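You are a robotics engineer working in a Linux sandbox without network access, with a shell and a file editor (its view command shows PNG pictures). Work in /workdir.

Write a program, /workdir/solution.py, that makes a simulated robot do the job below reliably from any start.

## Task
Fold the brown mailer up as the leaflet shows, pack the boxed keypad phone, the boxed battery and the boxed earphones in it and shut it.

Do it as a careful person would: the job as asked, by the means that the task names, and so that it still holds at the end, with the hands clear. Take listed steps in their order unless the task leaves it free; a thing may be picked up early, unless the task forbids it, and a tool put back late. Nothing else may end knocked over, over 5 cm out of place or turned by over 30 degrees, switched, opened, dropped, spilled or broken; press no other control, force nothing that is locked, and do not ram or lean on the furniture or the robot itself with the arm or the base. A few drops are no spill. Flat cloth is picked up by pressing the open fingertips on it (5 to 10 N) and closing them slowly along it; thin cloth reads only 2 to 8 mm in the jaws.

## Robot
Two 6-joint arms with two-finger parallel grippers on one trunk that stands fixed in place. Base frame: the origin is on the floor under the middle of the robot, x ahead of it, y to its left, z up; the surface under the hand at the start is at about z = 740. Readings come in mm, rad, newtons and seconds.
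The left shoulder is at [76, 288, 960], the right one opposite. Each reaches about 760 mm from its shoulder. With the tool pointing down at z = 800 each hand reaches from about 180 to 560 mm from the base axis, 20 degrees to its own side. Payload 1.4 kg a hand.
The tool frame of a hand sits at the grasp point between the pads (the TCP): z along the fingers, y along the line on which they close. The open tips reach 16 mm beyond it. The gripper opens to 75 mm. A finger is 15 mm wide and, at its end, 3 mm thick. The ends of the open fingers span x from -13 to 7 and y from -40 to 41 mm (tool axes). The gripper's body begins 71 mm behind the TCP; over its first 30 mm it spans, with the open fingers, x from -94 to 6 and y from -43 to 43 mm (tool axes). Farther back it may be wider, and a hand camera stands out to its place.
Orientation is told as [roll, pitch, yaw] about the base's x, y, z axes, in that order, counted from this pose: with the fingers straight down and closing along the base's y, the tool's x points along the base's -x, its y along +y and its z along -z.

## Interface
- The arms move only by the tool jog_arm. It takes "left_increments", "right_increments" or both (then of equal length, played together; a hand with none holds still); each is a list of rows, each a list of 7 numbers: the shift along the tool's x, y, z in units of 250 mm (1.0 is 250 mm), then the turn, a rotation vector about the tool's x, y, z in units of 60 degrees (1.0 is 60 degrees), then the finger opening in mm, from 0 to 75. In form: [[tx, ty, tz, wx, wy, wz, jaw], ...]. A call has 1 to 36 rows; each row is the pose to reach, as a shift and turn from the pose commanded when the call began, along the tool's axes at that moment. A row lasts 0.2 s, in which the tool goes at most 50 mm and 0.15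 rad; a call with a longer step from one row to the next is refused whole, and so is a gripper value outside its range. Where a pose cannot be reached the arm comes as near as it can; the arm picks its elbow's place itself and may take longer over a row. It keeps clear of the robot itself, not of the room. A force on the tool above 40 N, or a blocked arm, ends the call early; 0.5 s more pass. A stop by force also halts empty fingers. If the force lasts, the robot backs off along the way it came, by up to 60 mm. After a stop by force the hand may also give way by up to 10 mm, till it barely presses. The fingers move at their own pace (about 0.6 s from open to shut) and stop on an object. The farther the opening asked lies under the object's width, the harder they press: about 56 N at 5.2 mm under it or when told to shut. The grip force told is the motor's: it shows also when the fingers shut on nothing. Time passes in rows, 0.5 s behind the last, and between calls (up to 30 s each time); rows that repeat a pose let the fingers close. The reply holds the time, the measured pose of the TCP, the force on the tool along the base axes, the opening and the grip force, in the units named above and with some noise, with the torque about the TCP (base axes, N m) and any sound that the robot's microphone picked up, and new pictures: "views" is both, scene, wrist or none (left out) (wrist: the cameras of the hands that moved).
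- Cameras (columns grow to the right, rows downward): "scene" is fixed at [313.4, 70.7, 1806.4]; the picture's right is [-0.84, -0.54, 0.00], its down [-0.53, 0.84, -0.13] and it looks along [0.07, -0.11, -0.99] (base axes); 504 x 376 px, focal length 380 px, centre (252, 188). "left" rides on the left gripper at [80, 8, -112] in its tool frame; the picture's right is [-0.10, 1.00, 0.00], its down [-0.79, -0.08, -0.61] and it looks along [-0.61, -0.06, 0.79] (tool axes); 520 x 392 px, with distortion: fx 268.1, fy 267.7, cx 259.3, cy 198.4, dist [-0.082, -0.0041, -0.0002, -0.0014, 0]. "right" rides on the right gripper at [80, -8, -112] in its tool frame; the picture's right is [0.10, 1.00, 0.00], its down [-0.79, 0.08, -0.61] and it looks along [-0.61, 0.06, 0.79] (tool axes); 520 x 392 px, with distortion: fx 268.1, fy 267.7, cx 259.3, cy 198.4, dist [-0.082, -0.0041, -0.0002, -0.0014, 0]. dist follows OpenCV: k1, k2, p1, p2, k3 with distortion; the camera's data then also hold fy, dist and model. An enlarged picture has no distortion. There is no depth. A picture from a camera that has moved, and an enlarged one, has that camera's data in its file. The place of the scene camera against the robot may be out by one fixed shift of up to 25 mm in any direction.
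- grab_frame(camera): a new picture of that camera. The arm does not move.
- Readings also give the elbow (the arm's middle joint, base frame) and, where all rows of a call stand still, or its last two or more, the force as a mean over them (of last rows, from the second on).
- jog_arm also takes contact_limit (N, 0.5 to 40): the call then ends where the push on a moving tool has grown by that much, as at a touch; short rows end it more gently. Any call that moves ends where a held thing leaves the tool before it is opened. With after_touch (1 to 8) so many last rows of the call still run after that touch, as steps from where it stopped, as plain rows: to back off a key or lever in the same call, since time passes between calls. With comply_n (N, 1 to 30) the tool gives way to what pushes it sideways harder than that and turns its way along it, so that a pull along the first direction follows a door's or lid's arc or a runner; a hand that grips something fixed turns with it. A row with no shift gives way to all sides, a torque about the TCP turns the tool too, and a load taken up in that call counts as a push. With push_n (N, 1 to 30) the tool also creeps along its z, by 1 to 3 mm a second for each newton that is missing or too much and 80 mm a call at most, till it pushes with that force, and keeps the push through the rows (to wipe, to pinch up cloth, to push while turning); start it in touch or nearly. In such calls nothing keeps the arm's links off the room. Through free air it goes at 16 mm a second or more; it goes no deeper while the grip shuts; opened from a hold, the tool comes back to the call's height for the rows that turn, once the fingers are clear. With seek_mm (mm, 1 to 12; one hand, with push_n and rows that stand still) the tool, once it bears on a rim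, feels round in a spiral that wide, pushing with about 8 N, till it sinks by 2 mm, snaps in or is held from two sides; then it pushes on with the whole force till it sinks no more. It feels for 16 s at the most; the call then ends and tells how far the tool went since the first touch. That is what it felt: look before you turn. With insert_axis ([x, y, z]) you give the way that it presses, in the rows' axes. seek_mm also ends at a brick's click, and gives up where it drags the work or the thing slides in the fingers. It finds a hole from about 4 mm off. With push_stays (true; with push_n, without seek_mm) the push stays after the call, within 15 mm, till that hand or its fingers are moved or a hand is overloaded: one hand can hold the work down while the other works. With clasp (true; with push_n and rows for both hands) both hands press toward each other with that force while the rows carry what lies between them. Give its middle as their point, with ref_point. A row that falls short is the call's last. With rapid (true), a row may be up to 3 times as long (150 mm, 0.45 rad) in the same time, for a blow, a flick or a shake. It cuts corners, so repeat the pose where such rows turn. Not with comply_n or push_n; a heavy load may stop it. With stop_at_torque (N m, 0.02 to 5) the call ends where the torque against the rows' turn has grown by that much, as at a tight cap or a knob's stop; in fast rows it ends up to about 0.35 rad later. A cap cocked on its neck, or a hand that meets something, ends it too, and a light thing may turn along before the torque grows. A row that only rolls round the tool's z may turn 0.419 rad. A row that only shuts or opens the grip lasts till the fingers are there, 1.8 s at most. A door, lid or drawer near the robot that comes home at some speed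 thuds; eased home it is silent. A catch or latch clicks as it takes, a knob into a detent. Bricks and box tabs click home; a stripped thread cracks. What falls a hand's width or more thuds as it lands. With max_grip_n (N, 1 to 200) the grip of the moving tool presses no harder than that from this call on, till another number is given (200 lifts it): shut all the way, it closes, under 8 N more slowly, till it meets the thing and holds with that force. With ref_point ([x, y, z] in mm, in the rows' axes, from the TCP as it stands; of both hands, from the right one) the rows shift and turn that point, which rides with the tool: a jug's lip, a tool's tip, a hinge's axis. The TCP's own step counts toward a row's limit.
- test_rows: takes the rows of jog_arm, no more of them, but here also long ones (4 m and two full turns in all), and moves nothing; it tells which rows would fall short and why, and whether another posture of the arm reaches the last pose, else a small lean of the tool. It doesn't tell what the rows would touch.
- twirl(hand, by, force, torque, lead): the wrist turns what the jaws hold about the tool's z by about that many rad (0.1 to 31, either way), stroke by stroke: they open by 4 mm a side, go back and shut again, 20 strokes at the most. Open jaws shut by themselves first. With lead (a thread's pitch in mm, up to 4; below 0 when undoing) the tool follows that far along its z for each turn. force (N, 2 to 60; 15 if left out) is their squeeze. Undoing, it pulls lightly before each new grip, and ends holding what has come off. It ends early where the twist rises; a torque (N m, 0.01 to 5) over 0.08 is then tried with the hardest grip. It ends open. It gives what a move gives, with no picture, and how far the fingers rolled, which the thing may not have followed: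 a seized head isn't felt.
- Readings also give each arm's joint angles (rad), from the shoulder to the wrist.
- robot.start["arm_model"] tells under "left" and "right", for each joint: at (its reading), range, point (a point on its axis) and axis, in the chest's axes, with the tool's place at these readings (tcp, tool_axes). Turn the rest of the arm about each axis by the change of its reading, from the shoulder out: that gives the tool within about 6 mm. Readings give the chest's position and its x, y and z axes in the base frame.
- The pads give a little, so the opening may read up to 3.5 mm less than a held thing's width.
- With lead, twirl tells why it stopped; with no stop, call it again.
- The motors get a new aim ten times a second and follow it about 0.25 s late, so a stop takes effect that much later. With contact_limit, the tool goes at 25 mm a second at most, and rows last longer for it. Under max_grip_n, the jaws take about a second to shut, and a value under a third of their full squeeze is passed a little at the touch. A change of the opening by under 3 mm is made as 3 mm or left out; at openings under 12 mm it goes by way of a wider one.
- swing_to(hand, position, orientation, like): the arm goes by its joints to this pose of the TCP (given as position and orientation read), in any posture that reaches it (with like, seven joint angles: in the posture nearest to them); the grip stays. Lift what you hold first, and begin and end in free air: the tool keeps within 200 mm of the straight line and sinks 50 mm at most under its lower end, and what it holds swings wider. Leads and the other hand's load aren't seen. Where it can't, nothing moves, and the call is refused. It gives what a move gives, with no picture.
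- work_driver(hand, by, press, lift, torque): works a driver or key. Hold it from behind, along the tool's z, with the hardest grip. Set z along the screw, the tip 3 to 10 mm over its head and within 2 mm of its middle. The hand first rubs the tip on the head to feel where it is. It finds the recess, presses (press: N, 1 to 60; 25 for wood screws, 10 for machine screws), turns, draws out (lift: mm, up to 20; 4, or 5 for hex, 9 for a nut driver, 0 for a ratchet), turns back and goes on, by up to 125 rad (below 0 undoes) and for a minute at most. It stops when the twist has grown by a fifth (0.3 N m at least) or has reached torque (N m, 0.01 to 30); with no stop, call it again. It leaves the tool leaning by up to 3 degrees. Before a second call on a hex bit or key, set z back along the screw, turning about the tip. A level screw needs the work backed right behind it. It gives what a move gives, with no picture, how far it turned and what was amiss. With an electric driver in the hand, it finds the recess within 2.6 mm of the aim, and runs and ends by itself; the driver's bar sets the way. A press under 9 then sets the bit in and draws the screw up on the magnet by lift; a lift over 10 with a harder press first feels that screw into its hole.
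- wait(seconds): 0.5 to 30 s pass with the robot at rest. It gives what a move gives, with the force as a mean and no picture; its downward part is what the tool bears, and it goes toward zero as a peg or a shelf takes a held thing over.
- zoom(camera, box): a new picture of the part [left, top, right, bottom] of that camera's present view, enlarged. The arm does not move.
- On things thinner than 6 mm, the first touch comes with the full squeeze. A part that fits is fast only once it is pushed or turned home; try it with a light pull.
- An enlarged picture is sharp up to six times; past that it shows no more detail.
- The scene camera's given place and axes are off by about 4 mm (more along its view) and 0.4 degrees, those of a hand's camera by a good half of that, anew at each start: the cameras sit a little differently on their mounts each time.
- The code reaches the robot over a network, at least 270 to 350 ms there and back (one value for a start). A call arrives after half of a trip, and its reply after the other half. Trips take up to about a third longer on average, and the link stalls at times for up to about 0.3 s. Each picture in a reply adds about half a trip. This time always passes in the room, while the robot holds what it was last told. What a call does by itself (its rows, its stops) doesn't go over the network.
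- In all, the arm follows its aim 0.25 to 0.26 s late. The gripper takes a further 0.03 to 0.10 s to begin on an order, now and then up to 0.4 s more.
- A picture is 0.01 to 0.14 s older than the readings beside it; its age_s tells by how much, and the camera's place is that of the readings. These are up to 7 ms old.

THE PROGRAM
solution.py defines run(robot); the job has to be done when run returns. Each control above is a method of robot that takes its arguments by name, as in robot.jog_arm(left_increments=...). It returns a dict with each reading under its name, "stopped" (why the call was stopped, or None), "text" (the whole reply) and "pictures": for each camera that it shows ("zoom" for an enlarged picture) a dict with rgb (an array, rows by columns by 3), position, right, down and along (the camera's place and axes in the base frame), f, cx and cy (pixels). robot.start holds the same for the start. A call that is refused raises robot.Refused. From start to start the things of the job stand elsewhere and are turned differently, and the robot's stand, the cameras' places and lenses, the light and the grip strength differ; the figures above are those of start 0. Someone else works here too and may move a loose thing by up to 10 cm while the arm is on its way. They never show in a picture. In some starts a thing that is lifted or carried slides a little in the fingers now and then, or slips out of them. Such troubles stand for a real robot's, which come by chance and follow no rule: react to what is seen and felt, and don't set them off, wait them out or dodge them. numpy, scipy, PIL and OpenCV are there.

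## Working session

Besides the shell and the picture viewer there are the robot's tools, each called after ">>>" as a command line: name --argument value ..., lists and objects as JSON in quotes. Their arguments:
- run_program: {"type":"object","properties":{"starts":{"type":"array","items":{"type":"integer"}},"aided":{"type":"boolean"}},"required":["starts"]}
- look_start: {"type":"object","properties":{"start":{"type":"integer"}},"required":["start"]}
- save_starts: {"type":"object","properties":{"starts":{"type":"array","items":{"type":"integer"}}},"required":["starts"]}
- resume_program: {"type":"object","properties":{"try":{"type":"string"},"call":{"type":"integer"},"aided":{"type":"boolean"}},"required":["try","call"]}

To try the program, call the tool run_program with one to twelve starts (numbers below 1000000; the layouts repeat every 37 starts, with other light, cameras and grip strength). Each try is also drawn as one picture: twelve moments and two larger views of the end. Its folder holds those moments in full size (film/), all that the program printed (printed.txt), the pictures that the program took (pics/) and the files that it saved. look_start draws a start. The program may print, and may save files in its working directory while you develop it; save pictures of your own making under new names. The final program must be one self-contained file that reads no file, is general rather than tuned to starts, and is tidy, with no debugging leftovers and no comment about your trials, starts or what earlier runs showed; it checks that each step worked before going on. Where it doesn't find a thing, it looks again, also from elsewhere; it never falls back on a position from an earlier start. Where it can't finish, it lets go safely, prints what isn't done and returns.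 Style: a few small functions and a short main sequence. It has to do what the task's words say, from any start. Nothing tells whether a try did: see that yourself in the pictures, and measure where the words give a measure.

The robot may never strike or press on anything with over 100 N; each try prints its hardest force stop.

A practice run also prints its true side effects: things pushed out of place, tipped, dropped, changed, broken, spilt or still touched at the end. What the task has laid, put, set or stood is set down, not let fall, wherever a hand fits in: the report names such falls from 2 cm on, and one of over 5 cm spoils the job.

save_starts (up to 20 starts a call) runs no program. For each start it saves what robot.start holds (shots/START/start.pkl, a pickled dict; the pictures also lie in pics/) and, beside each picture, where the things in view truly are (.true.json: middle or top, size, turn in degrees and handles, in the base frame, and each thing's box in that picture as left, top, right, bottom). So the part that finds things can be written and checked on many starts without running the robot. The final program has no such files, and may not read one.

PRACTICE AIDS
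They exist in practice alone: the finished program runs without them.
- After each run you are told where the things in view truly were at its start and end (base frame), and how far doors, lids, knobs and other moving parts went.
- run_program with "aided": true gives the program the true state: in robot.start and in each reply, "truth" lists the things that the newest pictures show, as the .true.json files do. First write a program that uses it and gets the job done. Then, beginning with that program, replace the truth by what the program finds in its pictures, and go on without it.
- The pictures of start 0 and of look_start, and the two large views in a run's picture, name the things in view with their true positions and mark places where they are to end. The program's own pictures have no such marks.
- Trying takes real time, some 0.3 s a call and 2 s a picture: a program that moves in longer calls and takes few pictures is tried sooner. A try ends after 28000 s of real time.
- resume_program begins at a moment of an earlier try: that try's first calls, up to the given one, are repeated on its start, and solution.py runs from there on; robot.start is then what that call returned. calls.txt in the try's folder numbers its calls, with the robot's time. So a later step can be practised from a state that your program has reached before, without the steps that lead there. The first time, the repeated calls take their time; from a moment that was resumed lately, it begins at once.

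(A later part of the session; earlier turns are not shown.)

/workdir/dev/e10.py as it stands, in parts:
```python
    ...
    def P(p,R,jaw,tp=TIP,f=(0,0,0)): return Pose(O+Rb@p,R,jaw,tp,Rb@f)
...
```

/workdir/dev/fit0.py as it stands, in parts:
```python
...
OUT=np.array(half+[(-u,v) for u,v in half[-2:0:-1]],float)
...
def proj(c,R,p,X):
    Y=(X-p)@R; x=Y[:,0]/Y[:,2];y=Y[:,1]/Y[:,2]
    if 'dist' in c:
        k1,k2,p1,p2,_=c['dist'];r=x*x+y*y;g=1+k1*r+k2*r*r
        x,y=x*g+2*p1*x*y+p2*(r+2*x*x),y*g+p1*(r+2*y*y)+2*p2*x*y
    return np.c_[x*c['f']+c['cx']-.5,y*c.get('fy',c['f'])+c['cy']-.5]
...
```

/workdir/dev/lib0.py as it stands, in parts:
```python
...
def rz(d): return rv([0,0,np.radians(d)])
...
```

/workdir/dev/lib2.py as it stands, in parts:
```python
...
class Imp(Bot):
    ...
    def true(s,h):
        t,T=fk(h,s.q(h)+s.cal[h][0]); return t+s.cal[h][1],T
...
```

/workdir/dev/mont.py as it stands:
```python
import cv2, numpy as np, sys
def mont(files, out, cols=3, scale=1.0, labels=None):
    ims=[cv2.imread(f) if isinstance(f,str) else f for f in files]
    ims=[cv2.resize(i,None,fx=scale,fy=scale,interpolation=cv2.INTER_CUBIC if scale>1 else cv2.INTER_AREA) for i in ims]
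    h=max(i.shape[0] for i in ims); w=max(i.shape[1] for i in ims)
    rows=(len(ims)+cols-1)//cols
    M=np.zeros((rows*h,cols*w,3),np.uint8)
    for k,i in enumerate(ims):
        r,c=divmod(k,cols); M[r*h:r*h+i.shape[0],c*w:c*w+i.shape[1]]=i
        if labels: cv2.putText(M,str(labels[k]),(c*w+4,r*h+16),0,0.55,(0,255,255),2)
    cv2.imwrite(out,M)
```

>>> run_program --starts '[26]' --aided true

```text
start 26: the program ran to its end; ended at 85 s after 28 calls; force stops 0; side effects: post mailer front is still touched; picture: runs/016_start26/film.png
truly, at the start (base frame, mm): brown mailer middle [440.0, 18.0, 741.0], turned -94.0 degrees; boxed keypad phone middle [380.0, 378.0, 749.0], turned -12.0 degrees; brown mailer inside top [444.0, 18.0, 743.0], turned -94.0 degrees; boxed battery middle [430.0, -277.0, 748.0], turned -48.0 degrees; boxed earphones middle [615.0, -252.0, 748.0], turned -84.0 degrees; brown mailer left front ear middle [359.0, 145.0, 741.0], turned to -0.0 degrees (shut 90.0, open 0.0); brown mailer front wall middle [350.0, 24.0, 741.0], turned to 0.0 degrees (shut 90.0, open 0.0); brown mailer right front ear middle [343.0, -97.0, 741.0], turned to -0.0 degrees (shut 90.0, open 0.0); brown mailer left outer wall middle [449.0, 148.0, 741.0], turned to -0.0 degrees (shut 90.0, open 0.0); brown mailer left wall top middle [451.0, 183.0, 741.0], turned to 0.0 degrees (shut 90.0, open 0.0); brown mailer right wall top middle [429.0, -146.0, 741.0], turned to 0.0 degrees (shut 90.0, open 0.0); brown mailer left inner wall middle [454.0, 217.0, 741.0], turned to 0.0 degrees (shut 90.0, open 0.0); brown mailer right outer wall middle [432.0, -111.0, 741.0], turned to -0.0 degrees (shut 90.0, open 0.0); brown mailer right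 inner wall middle [427.0, -180.0, 741.0], turned to 0.0 degrees (shut 90.0, open 0.0); brown mailer left back ear middle [537.0, 133.0, 741.0], turned to 0.0 degrees (shut 90.0, open 0.0); brown mailer back wall middle [531.0, 12.0, 741.0], turned to -0.0 degrees (shut 90.0, open 0.0)
truly, at the end (base frame, mm): brown mailer middle [440.0, 18.0, 742.0], turned -94.0 degrees; boxed keypad phone middle [380.0, 378.0, 749.0], turned -12.0 degrees; brown mailer inside top [444.0, 18.0, 743.0], turned -94.0 degrees; boxed battery middle [430.0, -277.0, 748.0], turned -48.0 degrees; boxed earphones middle [615.0, -252.0, 748.0], turned -84.0 degrees; brown mailer left front ear middle [357.0, 115.0, 767.0], turned to 98.9 degrees (shut 90.0, open 0.0); brown mailer right front ear middle [343.0, -97.0, 742.0], turned to 0.0 degrees (shut 90.0, open 0.0); brown mailer front wall middle [350.0, 24.0, 741.0], turned to 0.0 degrees (shut 90.0, open 0.0); brown mailer left outer wall middle [449.0, 148.0, 742.0], turned to 0.0 degrees (shut 90.0, open 0.0); brown mailer right outer wall middle [432.0, -112.0, 742.0], turned to 0.0 degrees (shut 90.0, open 0.0); brown mailer left wall top middle [451.0, 182.0, 742.0], turned to -0.0 degrees (shut 90.0, open 0.0); brown mailer right wall top middle [429.0, -147.0, 742.0], turned to -0.0 degrees (shut 90.0, open 0.0); brown mailer left inner wall middle [454.0, 217.0, 742.0], turned to -0.0 degrees (shut 90.0, open 0.0); brown mailer right inner wall middle [427.0, -181.0, 742.0], turned to -0.0 degrees (shut 90.0, open 0.0); brown mailer left back ear middle [537.0, 133.0, 742.0], turned to -0.0 degrees (shut 90.0, open 0.0); brown mailer right back ear middle [521.0, -109.0, 742.0], turned to 0.0 degrees (shut 90.0, open 0.0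)
truly, parts that move: brown mailer left front ear turns from 90 (shut) to 0 (open) degrees: -0 at the start, -0 to 172 on the way, 98.9 at the end; brown mailer front wall turns from 90 (shut) to 0 (open) degrees: 0 at the start, 0 to 0 on the way, 0 at the end; brown mailer right front ear turns from 90 (shut) to 0 (open) degrees: -0 at the start, -0 to -0 on the way, 0 at the end; brown mailer left outer wall turns from 90 (shut) to 0 (open) degrees: -0 at the start, -0 to -0 on the way, 0 at the end; brown mailer left wall top turns from 90 (shut) to 0 (open) degrees: 0 at the start, 0 to 0 on the way, -0 at the end; brown mailer right wall top turns from 90 (shut) to 0 (open) degrees: 0 at the start, 0 to 0 on the way, -0 at the end; brown mailer left inner wall turns from 90 (shut) to 0 (open) degrees: 0 at the start, 0 to 0 on the way, -0 at the end; brown mailer right outer wall turns from 90 (shut) to 0 (open) degrees: -0 at the start, -0 to -0 on the way, 0 at the end
press (74.1 -91.4 -0.5) F (-0.0 -0.2 -13.6) -94 t0) 
down (-157.1 -88.6 0.5) F (0.3 -0.1 -2.8) -94 t0) 
in (-148.4 -87.9 0.6) F (2.7 0.1 -2.3) -94 t0) 
in (-147.8 -88.0 0.8) F (4.1 0.1 -0.4) -94 t0) 
up (-147.6 -88.1 3.5) F (4.0 0.1 0.7) -94 t0) lfe=2.3
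up (-147.8 -88.0 5.6) F (4.0 0.1 0.8) -94 t0) lfe=4.8
up (-147.2 -87.9 9.0) F (3.9 -0.0 1.2) -94 t0) lfe=8.4
up (-145.7 -88.0 17.2) F (3.9 -0.2 0.9) -94 t0) lfe=17.3
up (-142.6 -88.1 25.2) F (4.1 -0.2 0.7) -94 t0) lfe=26.0
up (-135.6 -87.9 36.2) F (4.2 -0.3 -0.2) -94 t0) lfe=39.5
back (-170.8 -87.6 8.1) F (0.6 0.1 -1.1) -94 t0) lfe=15.2
close (-148.7 -86.5 3.6) F (3.8 -0.0 -2.1) -94 t0) lfe=8.4
fold60 (-125.6 -89.0 32.1) F (3.3 0.4 -1.0) -94 t0) lfe=53.2
off (-138.0 -87.1 6.9) F (1.7 0.3 -0.6) -94 t0) lfe=29.5
fold90 (-100.8 -88.1 36.1) F (1.0 -0.1 0.5) -94 t0) lfe=83.8
off (-130.8 -86.3 19.3) F (0.8 0.2 -0.3) -94 t0) lfe=45.0
fold90 (-100.1 -89.2 36.9) F (0.7 -0.2 0.3) -94 t0) lfe=85.4
M(440 18 742 y-94 t0) lfe=85.8
off (-130.8 -86.3 18.3) F (0.7 0.2 -0.4) -94 t0) lfe=49.5
fold120 (-79.3 -89.7 36.7) F (1.2 0.2 -1.1) -94 t0) lfe=116.5
off (-125.1 -86.7 27.0) F (0.5 0.2 -0.0) -94 t0) lfe=59.9
fold150 (-63.6 -88.5 24.4) F (0.7 -0.1 -1.8) -94 t0) lfe=145.8
off (-117.7 -85.9 33.8) F (0.4 0.0 -0.2) -94 t0) lfe=78.0
fold180 (-58.6 -88.8 8.0) F (1.0 0.2 -5.4) -94 t0) lfe=172.0
off (-109.4 -88.1 36.5) F (0.3 0.3 0.2) -94 t0) lfe=92.9
fold180 (-60.8 -88.8 7.1) F (1.5 0.0 -11.3) -94 t0) lfe=172.0
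off (-108.5 -88.1 35.4) F (-0.5 -0.0 1.4) -94 t0) lfe=99.0
```

```bash
cd /workdir; cat > dev/tops2.py <<'EOF'
import sys; sys.path.insert(0,'dev')
from lib0 import *
import cv2
from mont import mont
from fit0 import proj,OUT
S=4.
def top(c,z=740,x0=900,y0=600,n=(225,330)):
    R=np.c_[c['right'],c['down'],c['along']]
    I,J=np.mgrid[:n[0],:n[1]]; X=np.c_[x0-S*I.ravel(),y0-S*J.ravel(),np.full(I.size,z)]
    u=proj(c,R,np.array(c['position']),X).astype('f4').reshape(*n,2)
    return cv2.remap(c['rgb'][...,::-1],u[...,0],u[...,1],1)
ims=[]
for k in range(37):
    s=pickle.load(open(f'shots/{k}/start.pkl','rb')); im=np.ascontiguousarray(top(s['pictures']['scene']))
    px=lambda P:np.c_[(600-P[:,1])/S,(900-P[:,0])/S].astype('i4')
    cv2.polylines(im,[px(OUT@rz(-90)[:2,:2].T+[390,0])],True,(0,255,0),1)
    ims.append(im)
mont(ims[:20],'dev/a.png',5,1,list(range(20))); mont(ims[20:],'dev/b.png',5,1,list(range(20,37)))
EOF
python3 dev/tops2.py
```

```text
(no output)
```

View /workdir/dev/a.png

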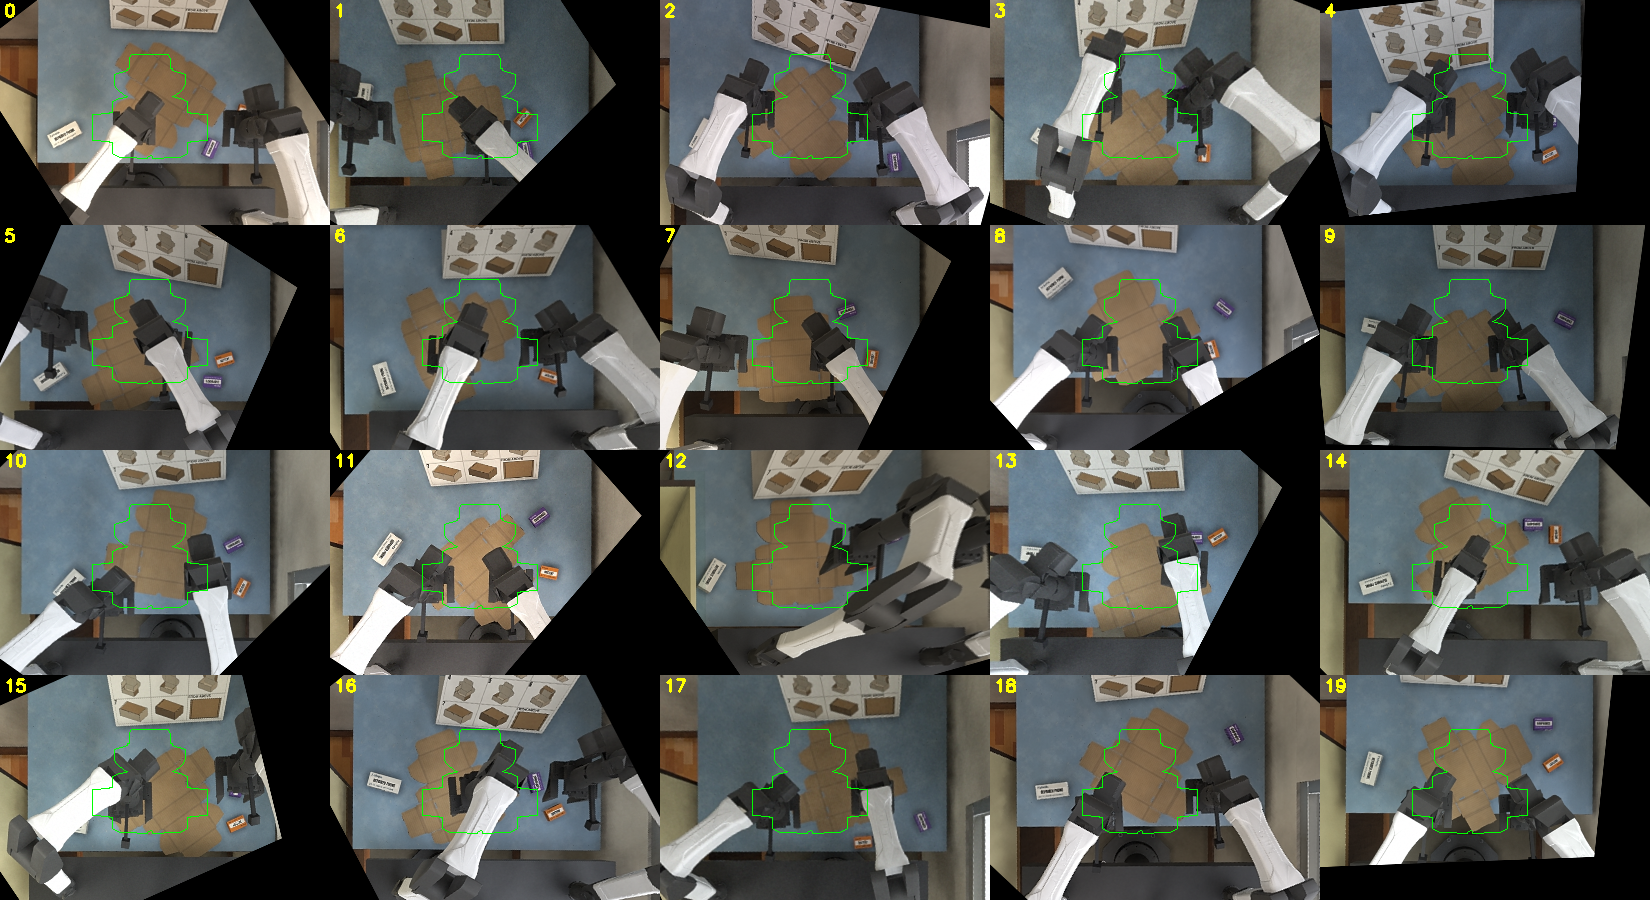

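View /workdir/dev/b.png

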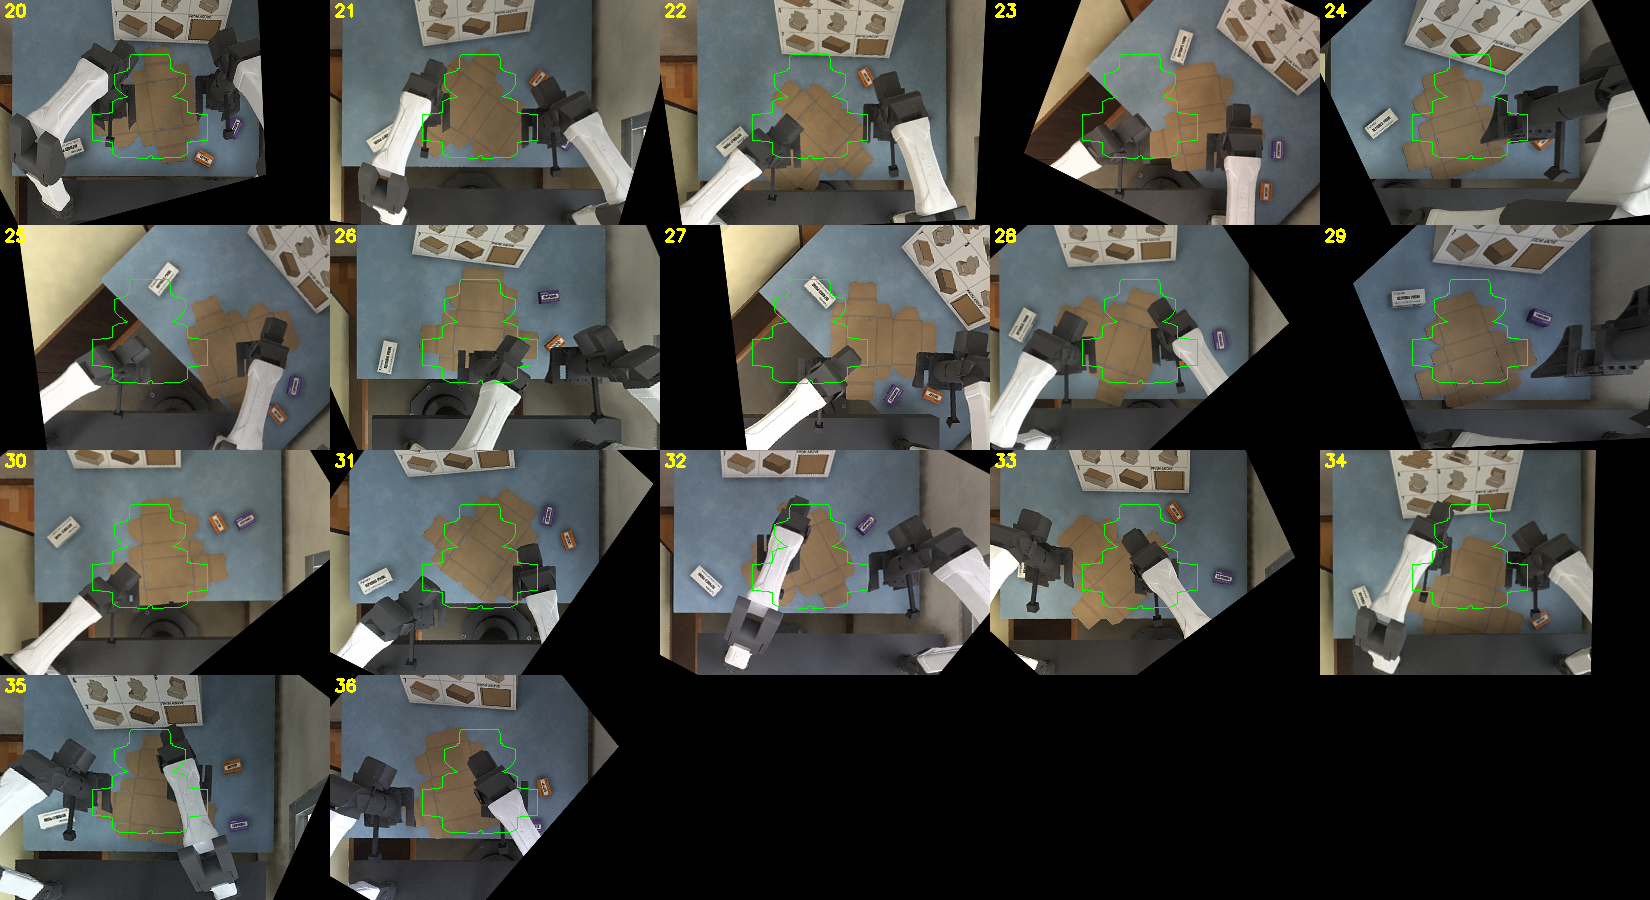

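>>> save_starts --starts '[37,63,100,1000,54321,777777]'

```text
shots/37: start.pkl, pics/000_scene.true.json, pics/000_right.true.json, pics/000_left.true.json
shots/63: start.pkl, pics/000_scene.true.json, pics/000_right.true.json, pics/000_left.true.json
shots/100: start.pkl, pics/000_scene.true.json, pics/000_right.true.json, pics/000_left.true.json
shots/1000: start.pkl, pics/000_scene.true.json, pics/000_right.true.json, pics/000_left.true.json
shots/54321: start.pkl, pics/000_scene.true.json, pics/000_right.true.json, pics/000_left.true.json
shots/777777: start.pkl, pics/000_scene.true.json, pics/000_right.true.json, pics/000_left.true.json
```

```bash
cd /workdir; python3 - <<'EOF'
import pickle,json,os,numpy as np
for k in sorted(map(int,os.listdir('shots'))):
    s=pickle.load(open(f'shots/{k}/start.pkl','rb'))
    T={t['name']:t for t in json.load(open(f'shots/{k}/pics/000_scene.true.json'))['things']}
    m=T['brown mailer']; c=s['pictures']['scene']
    print(k,k%37,np.round(s['chest position']).astype(int),[int(x) for x in m['centre']],int(m['yaw']),[int(x) for x in m['size']],[([int(x) for x in T[n]['centre'][:2]],int(T[n]['yaw'])) if n in T else None for n in('boxed keypad phone','boxed battery','boxed earphones')],np.round(c['position']).astype(int),int(c['f']))
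print(s.keys()); print(s['arm_model']['left']); print(s['pictures']['left'].keys())
import matplotlib; print(matplotlib.__version__)
EOF
```

```text
0 0 [  0   0 960] [556, -79, 741] 58 [196, 118, 3] [([357, 338], -62), ([449, -376], 73), ([305, -235], 156)] [ 313   71 1806] 379
1 1 [  0   0 960] [418, 195, 741] -168 [196, 118, 3] [([494, 449], -7), ([425, -171], -40), ([296, -182], 12)] [ 208 -122 1756] 427
2 2 [  0   0 960] [453, 75, 741] 129 [196, 118, 3] [([358, 413], -28), ([493, -331], -169), ([254, -331], -172)] [ 200   49 1824] 358
3 3 [  0   0 960] [380, 91, 741] 126 [196, 118, 3] [([340, 376], -123), ([298, -237], 177), ([544, -175], 116)] [  90  198 1699] 351
4 4 [  0   0 960] [405, 55, 741] 123 [196, 118, 3] [([386, 368], -7), ([284, -298], -64), ([416, -293], 92)] [ 107   34 1728] 512
5 5 [  0   0 960] [316, 28, 741] -67 [196, 118, 3] [([289, 370], 124), ([356, -301], -72), ([270, -254], 86)] [ 204 -248 1769] 439
6 6 [  0   0 960] [411, 169, 741] -157 [196, 118, 3] [([283, 392], 17), ([288, -248], 72), ([431, -211], -111)] [ 241  267 1769] 310
7 7 [  0   0 960] [325, 61, 741] -87 [196, 118, 3] [([426, 388], 98), ([370, -238], -9), ([557, -141], 109)] [ 325  -88 1728] 383
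8 8 [  0   0 960] [425, -10, 741] -65 [196, 118, 3] [([662, 327], -50), ([402, -280], -163), ([564, -329], -128)] [ 268 -149 1767] 401
9 9 [  0   0 960] [388, 102, 741] 124 [196, 118, 3] [([486, 363], 77), ([366, -229], 166), ([512, -364], 63)] [ 248   -5 1790] 428
10 10 [  0   0 960] [437, -60, 741] -99 [196, 118, 3] [([359, 304], -42), ([348, -367], -27), ([518, -336], 117)] [ 352 -238 1760] 342
11 11 [  0   0 960] [457, 37, 741] 132 [196, 118, 3] [([504, 367], 145), ([416, -261], -101), ([632, -224], -53)] [ 341  -98 1757] 408
12 12 [  0   0 960] [401, 78, 741] -88 [196, 118, 3] [([392, 409], 149), ([447, -202], 6), ([554, -300], 20)] [ -20  824 1761] 516
13 13 [  0   0 960] [306, -64, 741] -70 [196, 118, 3] [([477, 375], 84), ([546, -321], -58), ([544, -226], 91)] [ 264 -267 1722] 390
14 14 [  0   0 960] [466, 16, 741] -60 [196, 118, 3] [([370, 388], 108), ([566, -305], 0), ([605, -218], -90)] [ 239  229 1814] 305
15 15 [  0   0 960] [433, -40, 741] 125 [196, 118, 3] [([298, 322], -100), ([301, -325], 114), ([445, -323], 171)] [  92  -35 1742] 457
16 16 [  0   0 960] [372, 76, 741] -68 [196, 118, 3] [([452, 376], -105), ([343, -290], -64), ([459, -213], 16)] [ 251  335 1709] 357
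17 17 [  0   0 960] [415, -141, 741] -74 [196, 118, 3] [([332, 307], 115), ([231, -201], -85), ([311, -433], -157)] [ 213 -249 1826] 305
18 18 [  0   0 960] [473, 28, 741] -119 [196, 118, 3] [([435, 355], -84), ([427, -272], 80), ([652, -356], -152)] [ 366   62 1785] 290
19 19 [  0   0 960] [501, 51, 741] -153 [196, 118, 3] [([518, 394], 165), ([544, -319], 125), ([699, -279], -90)] [ 321   69 1783] 438
20 20 [  0   0 960] [477, -56, 741] 9 [196, 118, 3] [([294, 328], 110), ([263, -208], -117), ([384, -326], -24)] [  40   10 1747] 473
21 21 [  0   0 960] [498, 89, 741] 145 [196, 118, 3] [([354, 382], 123), ([586, -216], -38), ([350, -328], -29)] [ 206   99 1842] 394
22 22 [  0   0 960] [397, -42, 741] 46 [196, 118, 3] [([347, 306], 130), ([596, -214], 29), ([441, -424], -127)] [ 258  -63 1807] 434
23 23 [  0   0 960] [359, -262, 741] -81 [196, 118, 3] [([713, -169], -18), ([143, -497], -4), ([306, -545], -2)] [ 283 -219 1770] 395
24 24 [  0   0 960] [339, 36, 741] -74 [196, 118, 3] [([407, 358], -51), ([344, -275], 134), ([469, -312], -137)] [ 213  638 1545] 461
25 25 [  0   0 960] [378, -311, 741] -159 [196, 118, 3] [([667, -74], -38), ([143, -520], -139), ([254, -584], -12)] [ 305 -282 1788] 357
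26 26 [  0   0 960] [440, 18, 741] -94 [196, 118, 3] [([380, 378], -12), ([430, -277], -48), ([615, -252], -84)] [ 358  382 1765] 312
27 27 [  0   0 960] [437, -188, 741] 178 [196, 118, 3] [([625, -26], 44), ([224, -463], 67), ([226, -310], 147)] [ 361   -4 1719] 333
28 28 [  0   0 960] [398, 51, 741] -19 [196, 118, 3] [([482, 450], -29), ([350, -181], 91), ([423, -315], 9)] [ 259  -40 1811] 434
29 29 [  0   0 960] [315, 12, 741] -73 [196, 118, 3] [([584, 281], -85), ([367, -325], -35), ([507, -222], 70)] [ 198  666 1434] 516
30 30 [  0   0 960] [409, -78, 741] -84 [196, 118, 3] [([569, 327], 131), ([599, -274], 30), ([608, -383], -61)] [ 353 -144 1838] 379
31 31 [  0   0 960] [467, -4, 741] -126 [196, 118, 3] [([383, 388], -63), ([541, -358], -160), ([636, -279], -11)] [ 394 -183 1796] 413
32 32 [  0   0 960] [486, -10, 741] 27 [196, 118, 3] [([367, 417], 48), ([445, -300], -165), ([594, -212], -43)] [ 169  272 1757] 339
33 33 [  0   0 960] [399, 69, 741] -46 [196, 118, 3] [([465, 436], -5), ([660, -146], 35), ([402, -333], -103)] [ 177 -182 1753] 446
34 34 [  0   0 960] [245, 31, 741] -106 [196, 118, 3] [([284, 423], -159), ([212, -262], -58), ([372, -238], -70)] [ 213  115 1775] 327
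35 35 [  0   0 960] [353, -22, 741] -96 [196, 118, 3] [([321, 362], 105), ([526, -316], -74), ([301, -343], -79)] [ 178 -299 1760] 316
36 36 [  0   0 960] [386, 74, 741] -76 [196, 118, 3] [([388, 433], -72), ([447, -255], 17), ([293, -211], -89)] [ 252 -173 1763] 455
37 0 [  0   0 960] [556, -79, 741] 58 [196, 118, 3] [([357, 338], -62), ([449, -376], 73), ([305, -235], 156)] [  38  161 2096] 457
63 26 [  0   0 960] [440, 18, 741] -94 [196, 118, 3] [([380, 378], -12), ([430, -277], -48), ([615, -252], -84)] [ 164  -13 2147] 516
100 26 [  0   0 960] [440, 18, 741] -94 [196, 118, 3] [([380, 378], -12), ([430, -277], -48), ([616, -252], -84)] [ 202 -244 1830] 474
1000 1 [  0   0 960] [418, 195, 741] -168 [196, 118, 3] [([494, 449], -7), ([425, -171], -40), ([296, -182], 12)] [ 290  -19 1793] 435
54321 5 [  0   0 960] [316, 28, 741] -67 [196, 118, 3] [([289, 370], 124), ([356, -301], -72), ([270, -254], 86)] [ 146   67 1806] 370
777777 0 [  0   0 960] [556, -79, 741] 58 [196, 118, 3] [([357, 338], -62), ([449, -376], 73), ([305, -235], 156)] [ 284   95 1800] 378
dict_keys(['stopped', 'text', 'time', 'left_position', 'left_orientation', 'left_force', 'left_wrist_torque', 'left_grip_width', 'left_grip_force', 'left_joint angles', 'left_elbow', 'right_position', 'right_orientation', 'right_force', 'right_wrist_torque', 'right_grip_width', 'right_grip_force', 'right_joint angles', 'right_elbow', 'chest position', 'chest axes', 'pictures', 'arm_model'])
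{'at': [0.60668, 0.39724, 0.0, 1.45735, 1.29189, 1.57621, 0.60842], 'range': [[-2.58309, 3.01942], [-1.53589, 2.05949], [0.0, 0.0], [0.03491, 3.05433], [-1.53589, 1.53589], [0.03491, 3.10669], [-2.05949, 2.05949]], 'point': [[60.0, 300.0, -40.9], [76.4, 288.6, 0.0], [76.4, 288.6, 0.0], [160.3, 230.3, 243.4], [367.3, 86.7, 232.5], [399.5, 64.4, 158.3], [367.0, 87.1, 123.2]], 'axis': [[0.0, 0.0, -1.0], [0.5702, 0.8215, 0.0], [0.0, 0.0, 0.0], [0.5702, 0.8215, 0.0], [0.5702, 0.8215, 0.0], [0.8215, -0.5702, -0.0047], [0.0008, -0.0072, 1.0]], 'slides': [False, False, False, False, False, False, False], 'tcp': [322.9, 88.0, -7.8], 'tool_axes': [[-1.0, -0.0017, 0.0008], [-0.0017, 1.0, 0.0072], [-0.0008, 0.0072, -1.0]]}
dict_keys(['position', 'right', 'down', 'along', 'f', 'cx', 'cy', 'fy', 'dist', 'model', 'age_s', 'rgb'])Traceback (most recent call last):
  File "<stdin>", line 8, in <module>
ModuleNotFoundError: No module named 'matplotlib'
```

```bash
mkdir -p /workdir/src; cd /workdir; cat > src/a_kin.py <<'EOF'
"""Fold a flat mailer into a box, pack three boxed goods in it and shut it."""
from dataclasses import dataclass, replace

import cv2
import numpy as np
from scipy.ndimage import map_coordinates
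from scipy.spatial.transform import Rotation

TABLE = 740.0
LEFT, RIGHT = 1, -1
NAME = {LEFT: "left", RIGHT: "right"}
UP = np.array([0.0, 0.0, 1.0])


class Failed(Exception):
    """A step did not work and cannot be put right."""


def unit(v):
    return np.asarray(v, float) / np.linalg.norm(v)


def rot(vector):
    return Rotation.from_rotvec(vector).as_matrix()


def rotvec(matrix):
    return Rotation.from_matrix(matrix).as_rotvec()


def yaw(degrees):
    return rot(UP * np.radians(degrees))


def sincos(degrees):
    return np.sin(np.radians(degrees)), np.cos(np.radians(degrees))


def axes(aim, lens):
    """Tool axes: fingers along `aim`, the hand's camera on the side of `lens`."""
    z = unit(aim)
    y = unit(np.cross(z, lens))
    return np.c_[np.cross(y, z), y, z]


# ---------------------------------------------------------------- arm kinematics

LOW = np.array([-2.583, -1.536, 0.035, -1.536, 0.035, -2.059])
HIGH = np.array([3.019, 2.059, 3.054, 1.536, 3.107, 2.059])
STIFFNESS = np.array([80, 80, 80, 10, 10, 10]) * 1e3        # N mm per rad


def forward(side, q):
    """Tool place, tool axes, and a point on and the direction of each joint's axis."""
    points = np.array([[60, 300, 919], [80, 300, 960], [80, 300, 1224], [20, 300, 1469],
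                       [20, 300, 1543], [20, 300, 1543], [64, 133.7, 1543]]) * [1, side, 1]
    hinges = np.array([[0, 0, -side], [0, 1, 0], [0, 1, 0], [0, 1, 0], [-side, 0, 0], [0, 1, 0.0]])
    R, p = np.eye(3), np.zeros(3)
    for i, turn in enumerate(rot(hinges * q[:, None])):
        place = R @ points[i] + p
        hinges[i] = R @ hinges[i]
        R = R @ turn
        p, points[i] = place - R @ points[i], place
    return R @ points[6] + p, R @ [[1, 0, 0], [0, 0, -side], [0, side, 0]], points[:6], hinges


def inverse(side, p, R):
    """Joint angles for a tool pose, and how far (rad) they stay from the arm's limits."""
    wrist = p - R @ [44, 0, 166.3] - [60, 300 * side, 960]
    bearing = np.arctan2(wrist[1], wrist[0])
    x, _, z = (rot(-bearing * UP) @ R).T
    pitch = (np.arctan2(z[0], z[2]) + 0.5) % (2 * np.pi) - 0.5
    q5 = np.arccos(np.clip(-side * z[1], -1, 1))
    x = rot([side * q5, 0, 0]) @ rot([0, -pitch, 0]) @ x
    out = np.hypot(*wrist[:2]) - 20 - 74 * np.sin(pitch)
    rise = wrist[2] - 74 * np.cos(pitch)
    stretch = (out ** 2 + rise ** 2 - 264 ** 2 - 252.24 ** 2) / (2 * 264 * 252.24)
    bend = np.arccos(np.clip(stretch, -1, 1))
    q2 = np.arctan2(out, rise) - np.arctan2(252.24 * np.sin(bend), 264 + 252.24 * np.cos(bend))
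    q3 = bend + np.arctan2(60, 245)
    q = np.array([-side * bearing, q2, q3, pitch - q2 - q3, q5, np.arctan2(-x[2], x[0])])
    return q, min(*(q - LOW), *(HIGH - q), 2 * (0.97 - stretch))

EOF
cat > src/b_arm.py <<'EOF'

# ---------------------------------------------------------------- moving the arms

TIP = (1.0, 0.0, 16.0)                                       # between the fingertips, tool axes


@dataclass
class Aim:
    """The tool's point `tip` is at `point` and presses there with `force`."""
    point: np.ndarray
    R: np.ndarray
    jaw: float
    tip: tuple = TIP
    force: np.ndarray = (0.0, 0.0, 0.0)

    def place(self, tip):
        return self.point + self.R @ np.subtract(tip, self.tip)

    def toward(self, other, share):
        start = self.place(other.tip)
        return replace(other, point=start + share * (other.point - start),
                       R=rot(share * rotvec(other.R @ self.R.T)) @ self.R,
                       force=self.force + share * np.subtract(other.force, self.force))


class Arm:
    """One arm. `error` holds its joints' offsets (6), a shift (3) and its camera's seat (6)."""

    def __init__(self, side, reply):
        self.side, self.name, self.error = side, NAME[side], np.zeros(15)
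        self.aim = None
        self.read(reply, True)

    def read(self, reply, halted=False):
        R = Rotation.from_euler("xyz", reply[self.name + "_orientation"]).as_matrix() * [-1, 1, -1]
        pose = np.array(reply[self.name + "_position"], float), R
        self.q = inverse(self.side, *pose)[0]
        self.width = reply[self.name + "_grip_width"]
        if halted:
            self.command = pose
            p, R = self.pose()
            self.aim = Aim(p + R @ TIP, R, self.aim.jaw if self.aim else 75)

    def pose(self):
        p, R, _, _ = forward(self.side, self.q + self.error[:6])
        return p + self.error[6:9], R

    def tip(self):
        p, R = self.pose()
        return p + R @ self.aim.tip

    def force(self):
        """What the tip presses with, from how far the soft joints lag their command."""
        p, R, points, hinges = forward(self.side, self.q + self.error[:6])
        weight = 1 / np.array([350, 600, 600, 80, 60, 60])
        levers = np.cross(hinges, p + R @ self.aim.tip - points)
        torque = STIFFNESS * (inverse(self.side, *self.command)[0] - self.q)
        return np.linalg.lstsq(levers * weight[:, None], torque * weight, rcond=None)[0]

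    def joints_for(self, aim):
        """The joint command under which the soft arm settles at the aim."""
        q, _ = inverse(self.side, aim.place((0, 0, 0)) - self.error[6:9], aim.R)
        p, R, points, hinges = forward(self.side, q)
        q = q - self.error[:6] + np.cross(hinges, p + R @ aim.tip - points) @ aim.force / STIFFNESS
        return np.clip(q, LOW + 0.01, HIGH - 0.01)


def gap(a, b, shift, turn):
    """How many steps of the given sizes lie between two poses."""
    return int(np.ceil(max(np.linalg.norm(a[0] - b[0]) / shift, np.linalg.norm(rotvec(a[1] @ b[1].T)) / turn, 1)))


class Arms:
    def __init__(self, robot):
        self.robot, self.reply = robot, robot.start
        self.arm = {side: Arm(side, robot.start) for side in NAME}

    def __getitem__(self, side):
        return self.arm[side]

    def rows(self, ways, step):
        """Tool poses and jaw widths, row by row; the n-th aims of both hands are reached together."""
        rows = {side: [(*self[side].command, 0)] for side in ways}
        for n in range(max(map(len, ways.values()))):
            legs = {side: (self[side].aim, way[min(n, len(way) - 1)]) for side, way in ways.items()}
            parts = max(gap((a.place(b.tip), a.R), (b.point, b.R), step, 0.125) for a, b in legs.values())
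            for share in np.arange(1, parts + 1) / parts:
                ends = {side: forward(side, self[side].joints_for(a.toward(b, share)))[:2] for side, (a, b) in legs.items()}
                count = max(gap(rows[side][-1], ends[side], 48, 0.145) for side in ways)
                for side, (p, R) in ends.items():
                    p0, R0, _ = rows[side][-1]
                    rows[side] += [(p0 + (p - p0) * k, rot(rotvec(R @ R0.T) * k) @ R0, legs[side][1].jaw)
                                   for k in np.arange(1, count + 1) / count]
            for side in ways:
                self[side].aim = legs[side][1]
        return {side: path[1:] for side, path in rows.items()}

    def move(self, ways, step=40, views="none", **options):
        """Move the hands through lists of aims, `step` mm a row. False if the move was stopped."""
        rows = self.rows(ways, step)
        count = len(rows[next(iter(rows))])
        for first in range(0, count, 36):
            for side, path in rows.items():
                (p0, R0), part = self[side].command, path[first:first + 36]
                options[NAME[side] + "_increments"] = [
                    np.r_[R0.T @ (p - p0) / 250, rotvec(R0.T @ R) / np.radians(60), jaw].tolist() for p, R, jaw in part]
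                self[side].command = part[-1][:2]
            self.reply = self.robot.jog_arm(views=views if first + 36 >= count else "none", **options)
            for side in NAME:
                self[side].read(self.reply, bool(self.reply["stopped"]) and side in ways)
            if self.reply["stopped"]:
                return False
        return True

EOF
cat > dev/t_kin.py <<'EOF'
import pickle
exec(open('src/a_kin.py').read()+open('src/b_arm.py').read())
rng=np.random.default_rng(0); w=0
for k in range(2000):
    s=rng.choice([1,-1]); q=rng.uniform([-1,-.3,.6,-1.4,.1,-2],[1.4,1.5,2.6,1.4,3,2])
    p,R,P,A=forward(s,q); q2,m=inverse(s,p,R)
    e=abs(q-q2).max()
    if e>1e-3: w+=1
print('bad',w)
for k in range(3):
    r=pickle.load(open(f'shots/{k}/start.pkl','rb'))
    for s in NAME:
        a=Arm(s,r); print(np.round(a.q-np.delete(r[NAME[s]+'_joint angles'],2),4),np.round(a.aim.point),np.round(r[NAME[s]+'_orientation'],2))
for k in range(37):
    r=pickle.load(open(f'shots/{k}/start.pkl','rb'))
    print(k,*[np.round(r[n+'_position']).astype(int) for n in NAME.values()],np.abs(np.r_[r['left_orientation'],r['right_orientation']]).max().round(2),end=' | ' if k%2==0 else '\n')
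EOF
python3 dev/t_kin.py
```

```text
bad 5
[ 0.0012  0.0011 -0.002   0.0012  0.0003 -0.0008] [324.  74. 936.] [0.01 0.01 0.  ]
[ 0.0001  0.0001 -0.0001 -0.0001  0.0009  0.0011] [ 313. -239.  985.] [ 0.  0. -0.]
[ 0.0009  0.0006 -0.0006  0.0015 -0.0007 -0.0011] [297. 256. 987.] [-0.01  0.   -0.  ]
[ 0.0002 -0.001   0.0003  0.0013 -0.0002  0.0002] [266. -58. 936.] [0. 0. 0.]
[ 0.0005  0.0007 -0.0004 -0.     -0.0005 -0.0025] [352. 178. 937.] [ 0.  0. -0.]
[ 0.0014 -0.0008 -0.0017  0.0006  0.0011  0.0014] [ 297. -150. 1008.] [ 0.  0. -0.]
0 [325  74 952] [ 314 -239 1001] 0.01 | 1 [ 298  256 1003] [267 -58 952] 0.01
2 [353 178 953] [ 298 -150 1024] 0.0 | 3 [354 177 953] [325 -74 952] 0.0
4 [310 126 952] [ 303 -140  981] 0.01 | 5 [358 169 952] [ 304 -138  985] 0.0
6 [ 285  174 1012] [318 -98 953] 0.0 | 7 [333 214 988] [324 -74 952] 0.01
8 [318  94 952] [ 287 -170  991] 0.01 | 9 [ 295  156 1014] [ 310 -120  975] 0.01
10 [271  35 953] [ 319 -234 1002] 0.01 | 11 [316 110 988] [ 316 -108  952] 0.0
12 [306 135 989] [ 306 -132  991] 0.0 | 13 [ 260   89 1011] [ 334 -210  973] 0.01
14 [309 124 953] [ 290 -165 1005] 0.01 | 15 [268  58 953] [ 317 -235 1003] 0.0
16 [313 118 987] [ 358 -165  952] 0.0 | 17 [272  35 952] [ 315 -237  952] 0.0
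18 [ 305  137 1011] [ 357 -168  951] 0.0 | 19 [ 304  139 1001] [ 306 -131  981] 0.01
20 [316 107 953] [ 347 -187  952] 0.01 | 21 [352 180 953] [ 304 -138  984] 0.0
22 [262  81 984] [ 328 -220 1004] 0.0 | 23 [271 -25 953] [ 240 -314 1012] 0.0
24 [ 301  144 1021] [ 303 -138 1016] 0.0 | 25 [271 -34 953] [ 303 -406  952] 0.01
26 [308 122 956] [ 306 -132  993] 0.0 | 27 [272 -20 954] [ 284 -351  953] 0.01
28 [288 168 984] [ 318 -104  953] 0.01 | 29 [ 256   90 1005] [ 359 -163  951] 0.01
30 [271  45 952] [ 229 -502  973] 0.02 | 31 [258  85 994] [ 334 -211  952] 0.01
32 [356 172 953] [ 298 -151  979] 0.0 | 33 [337 207 952] [ 314 -109  952] 0.01
34 [362 161 952] [ 310 -123  952] 0.01 | 35 [320 101 952] [ 347 -188  952] 0.0
36 [ 282  179 1013] [ 309 -124 1002] 0.0 | 
```

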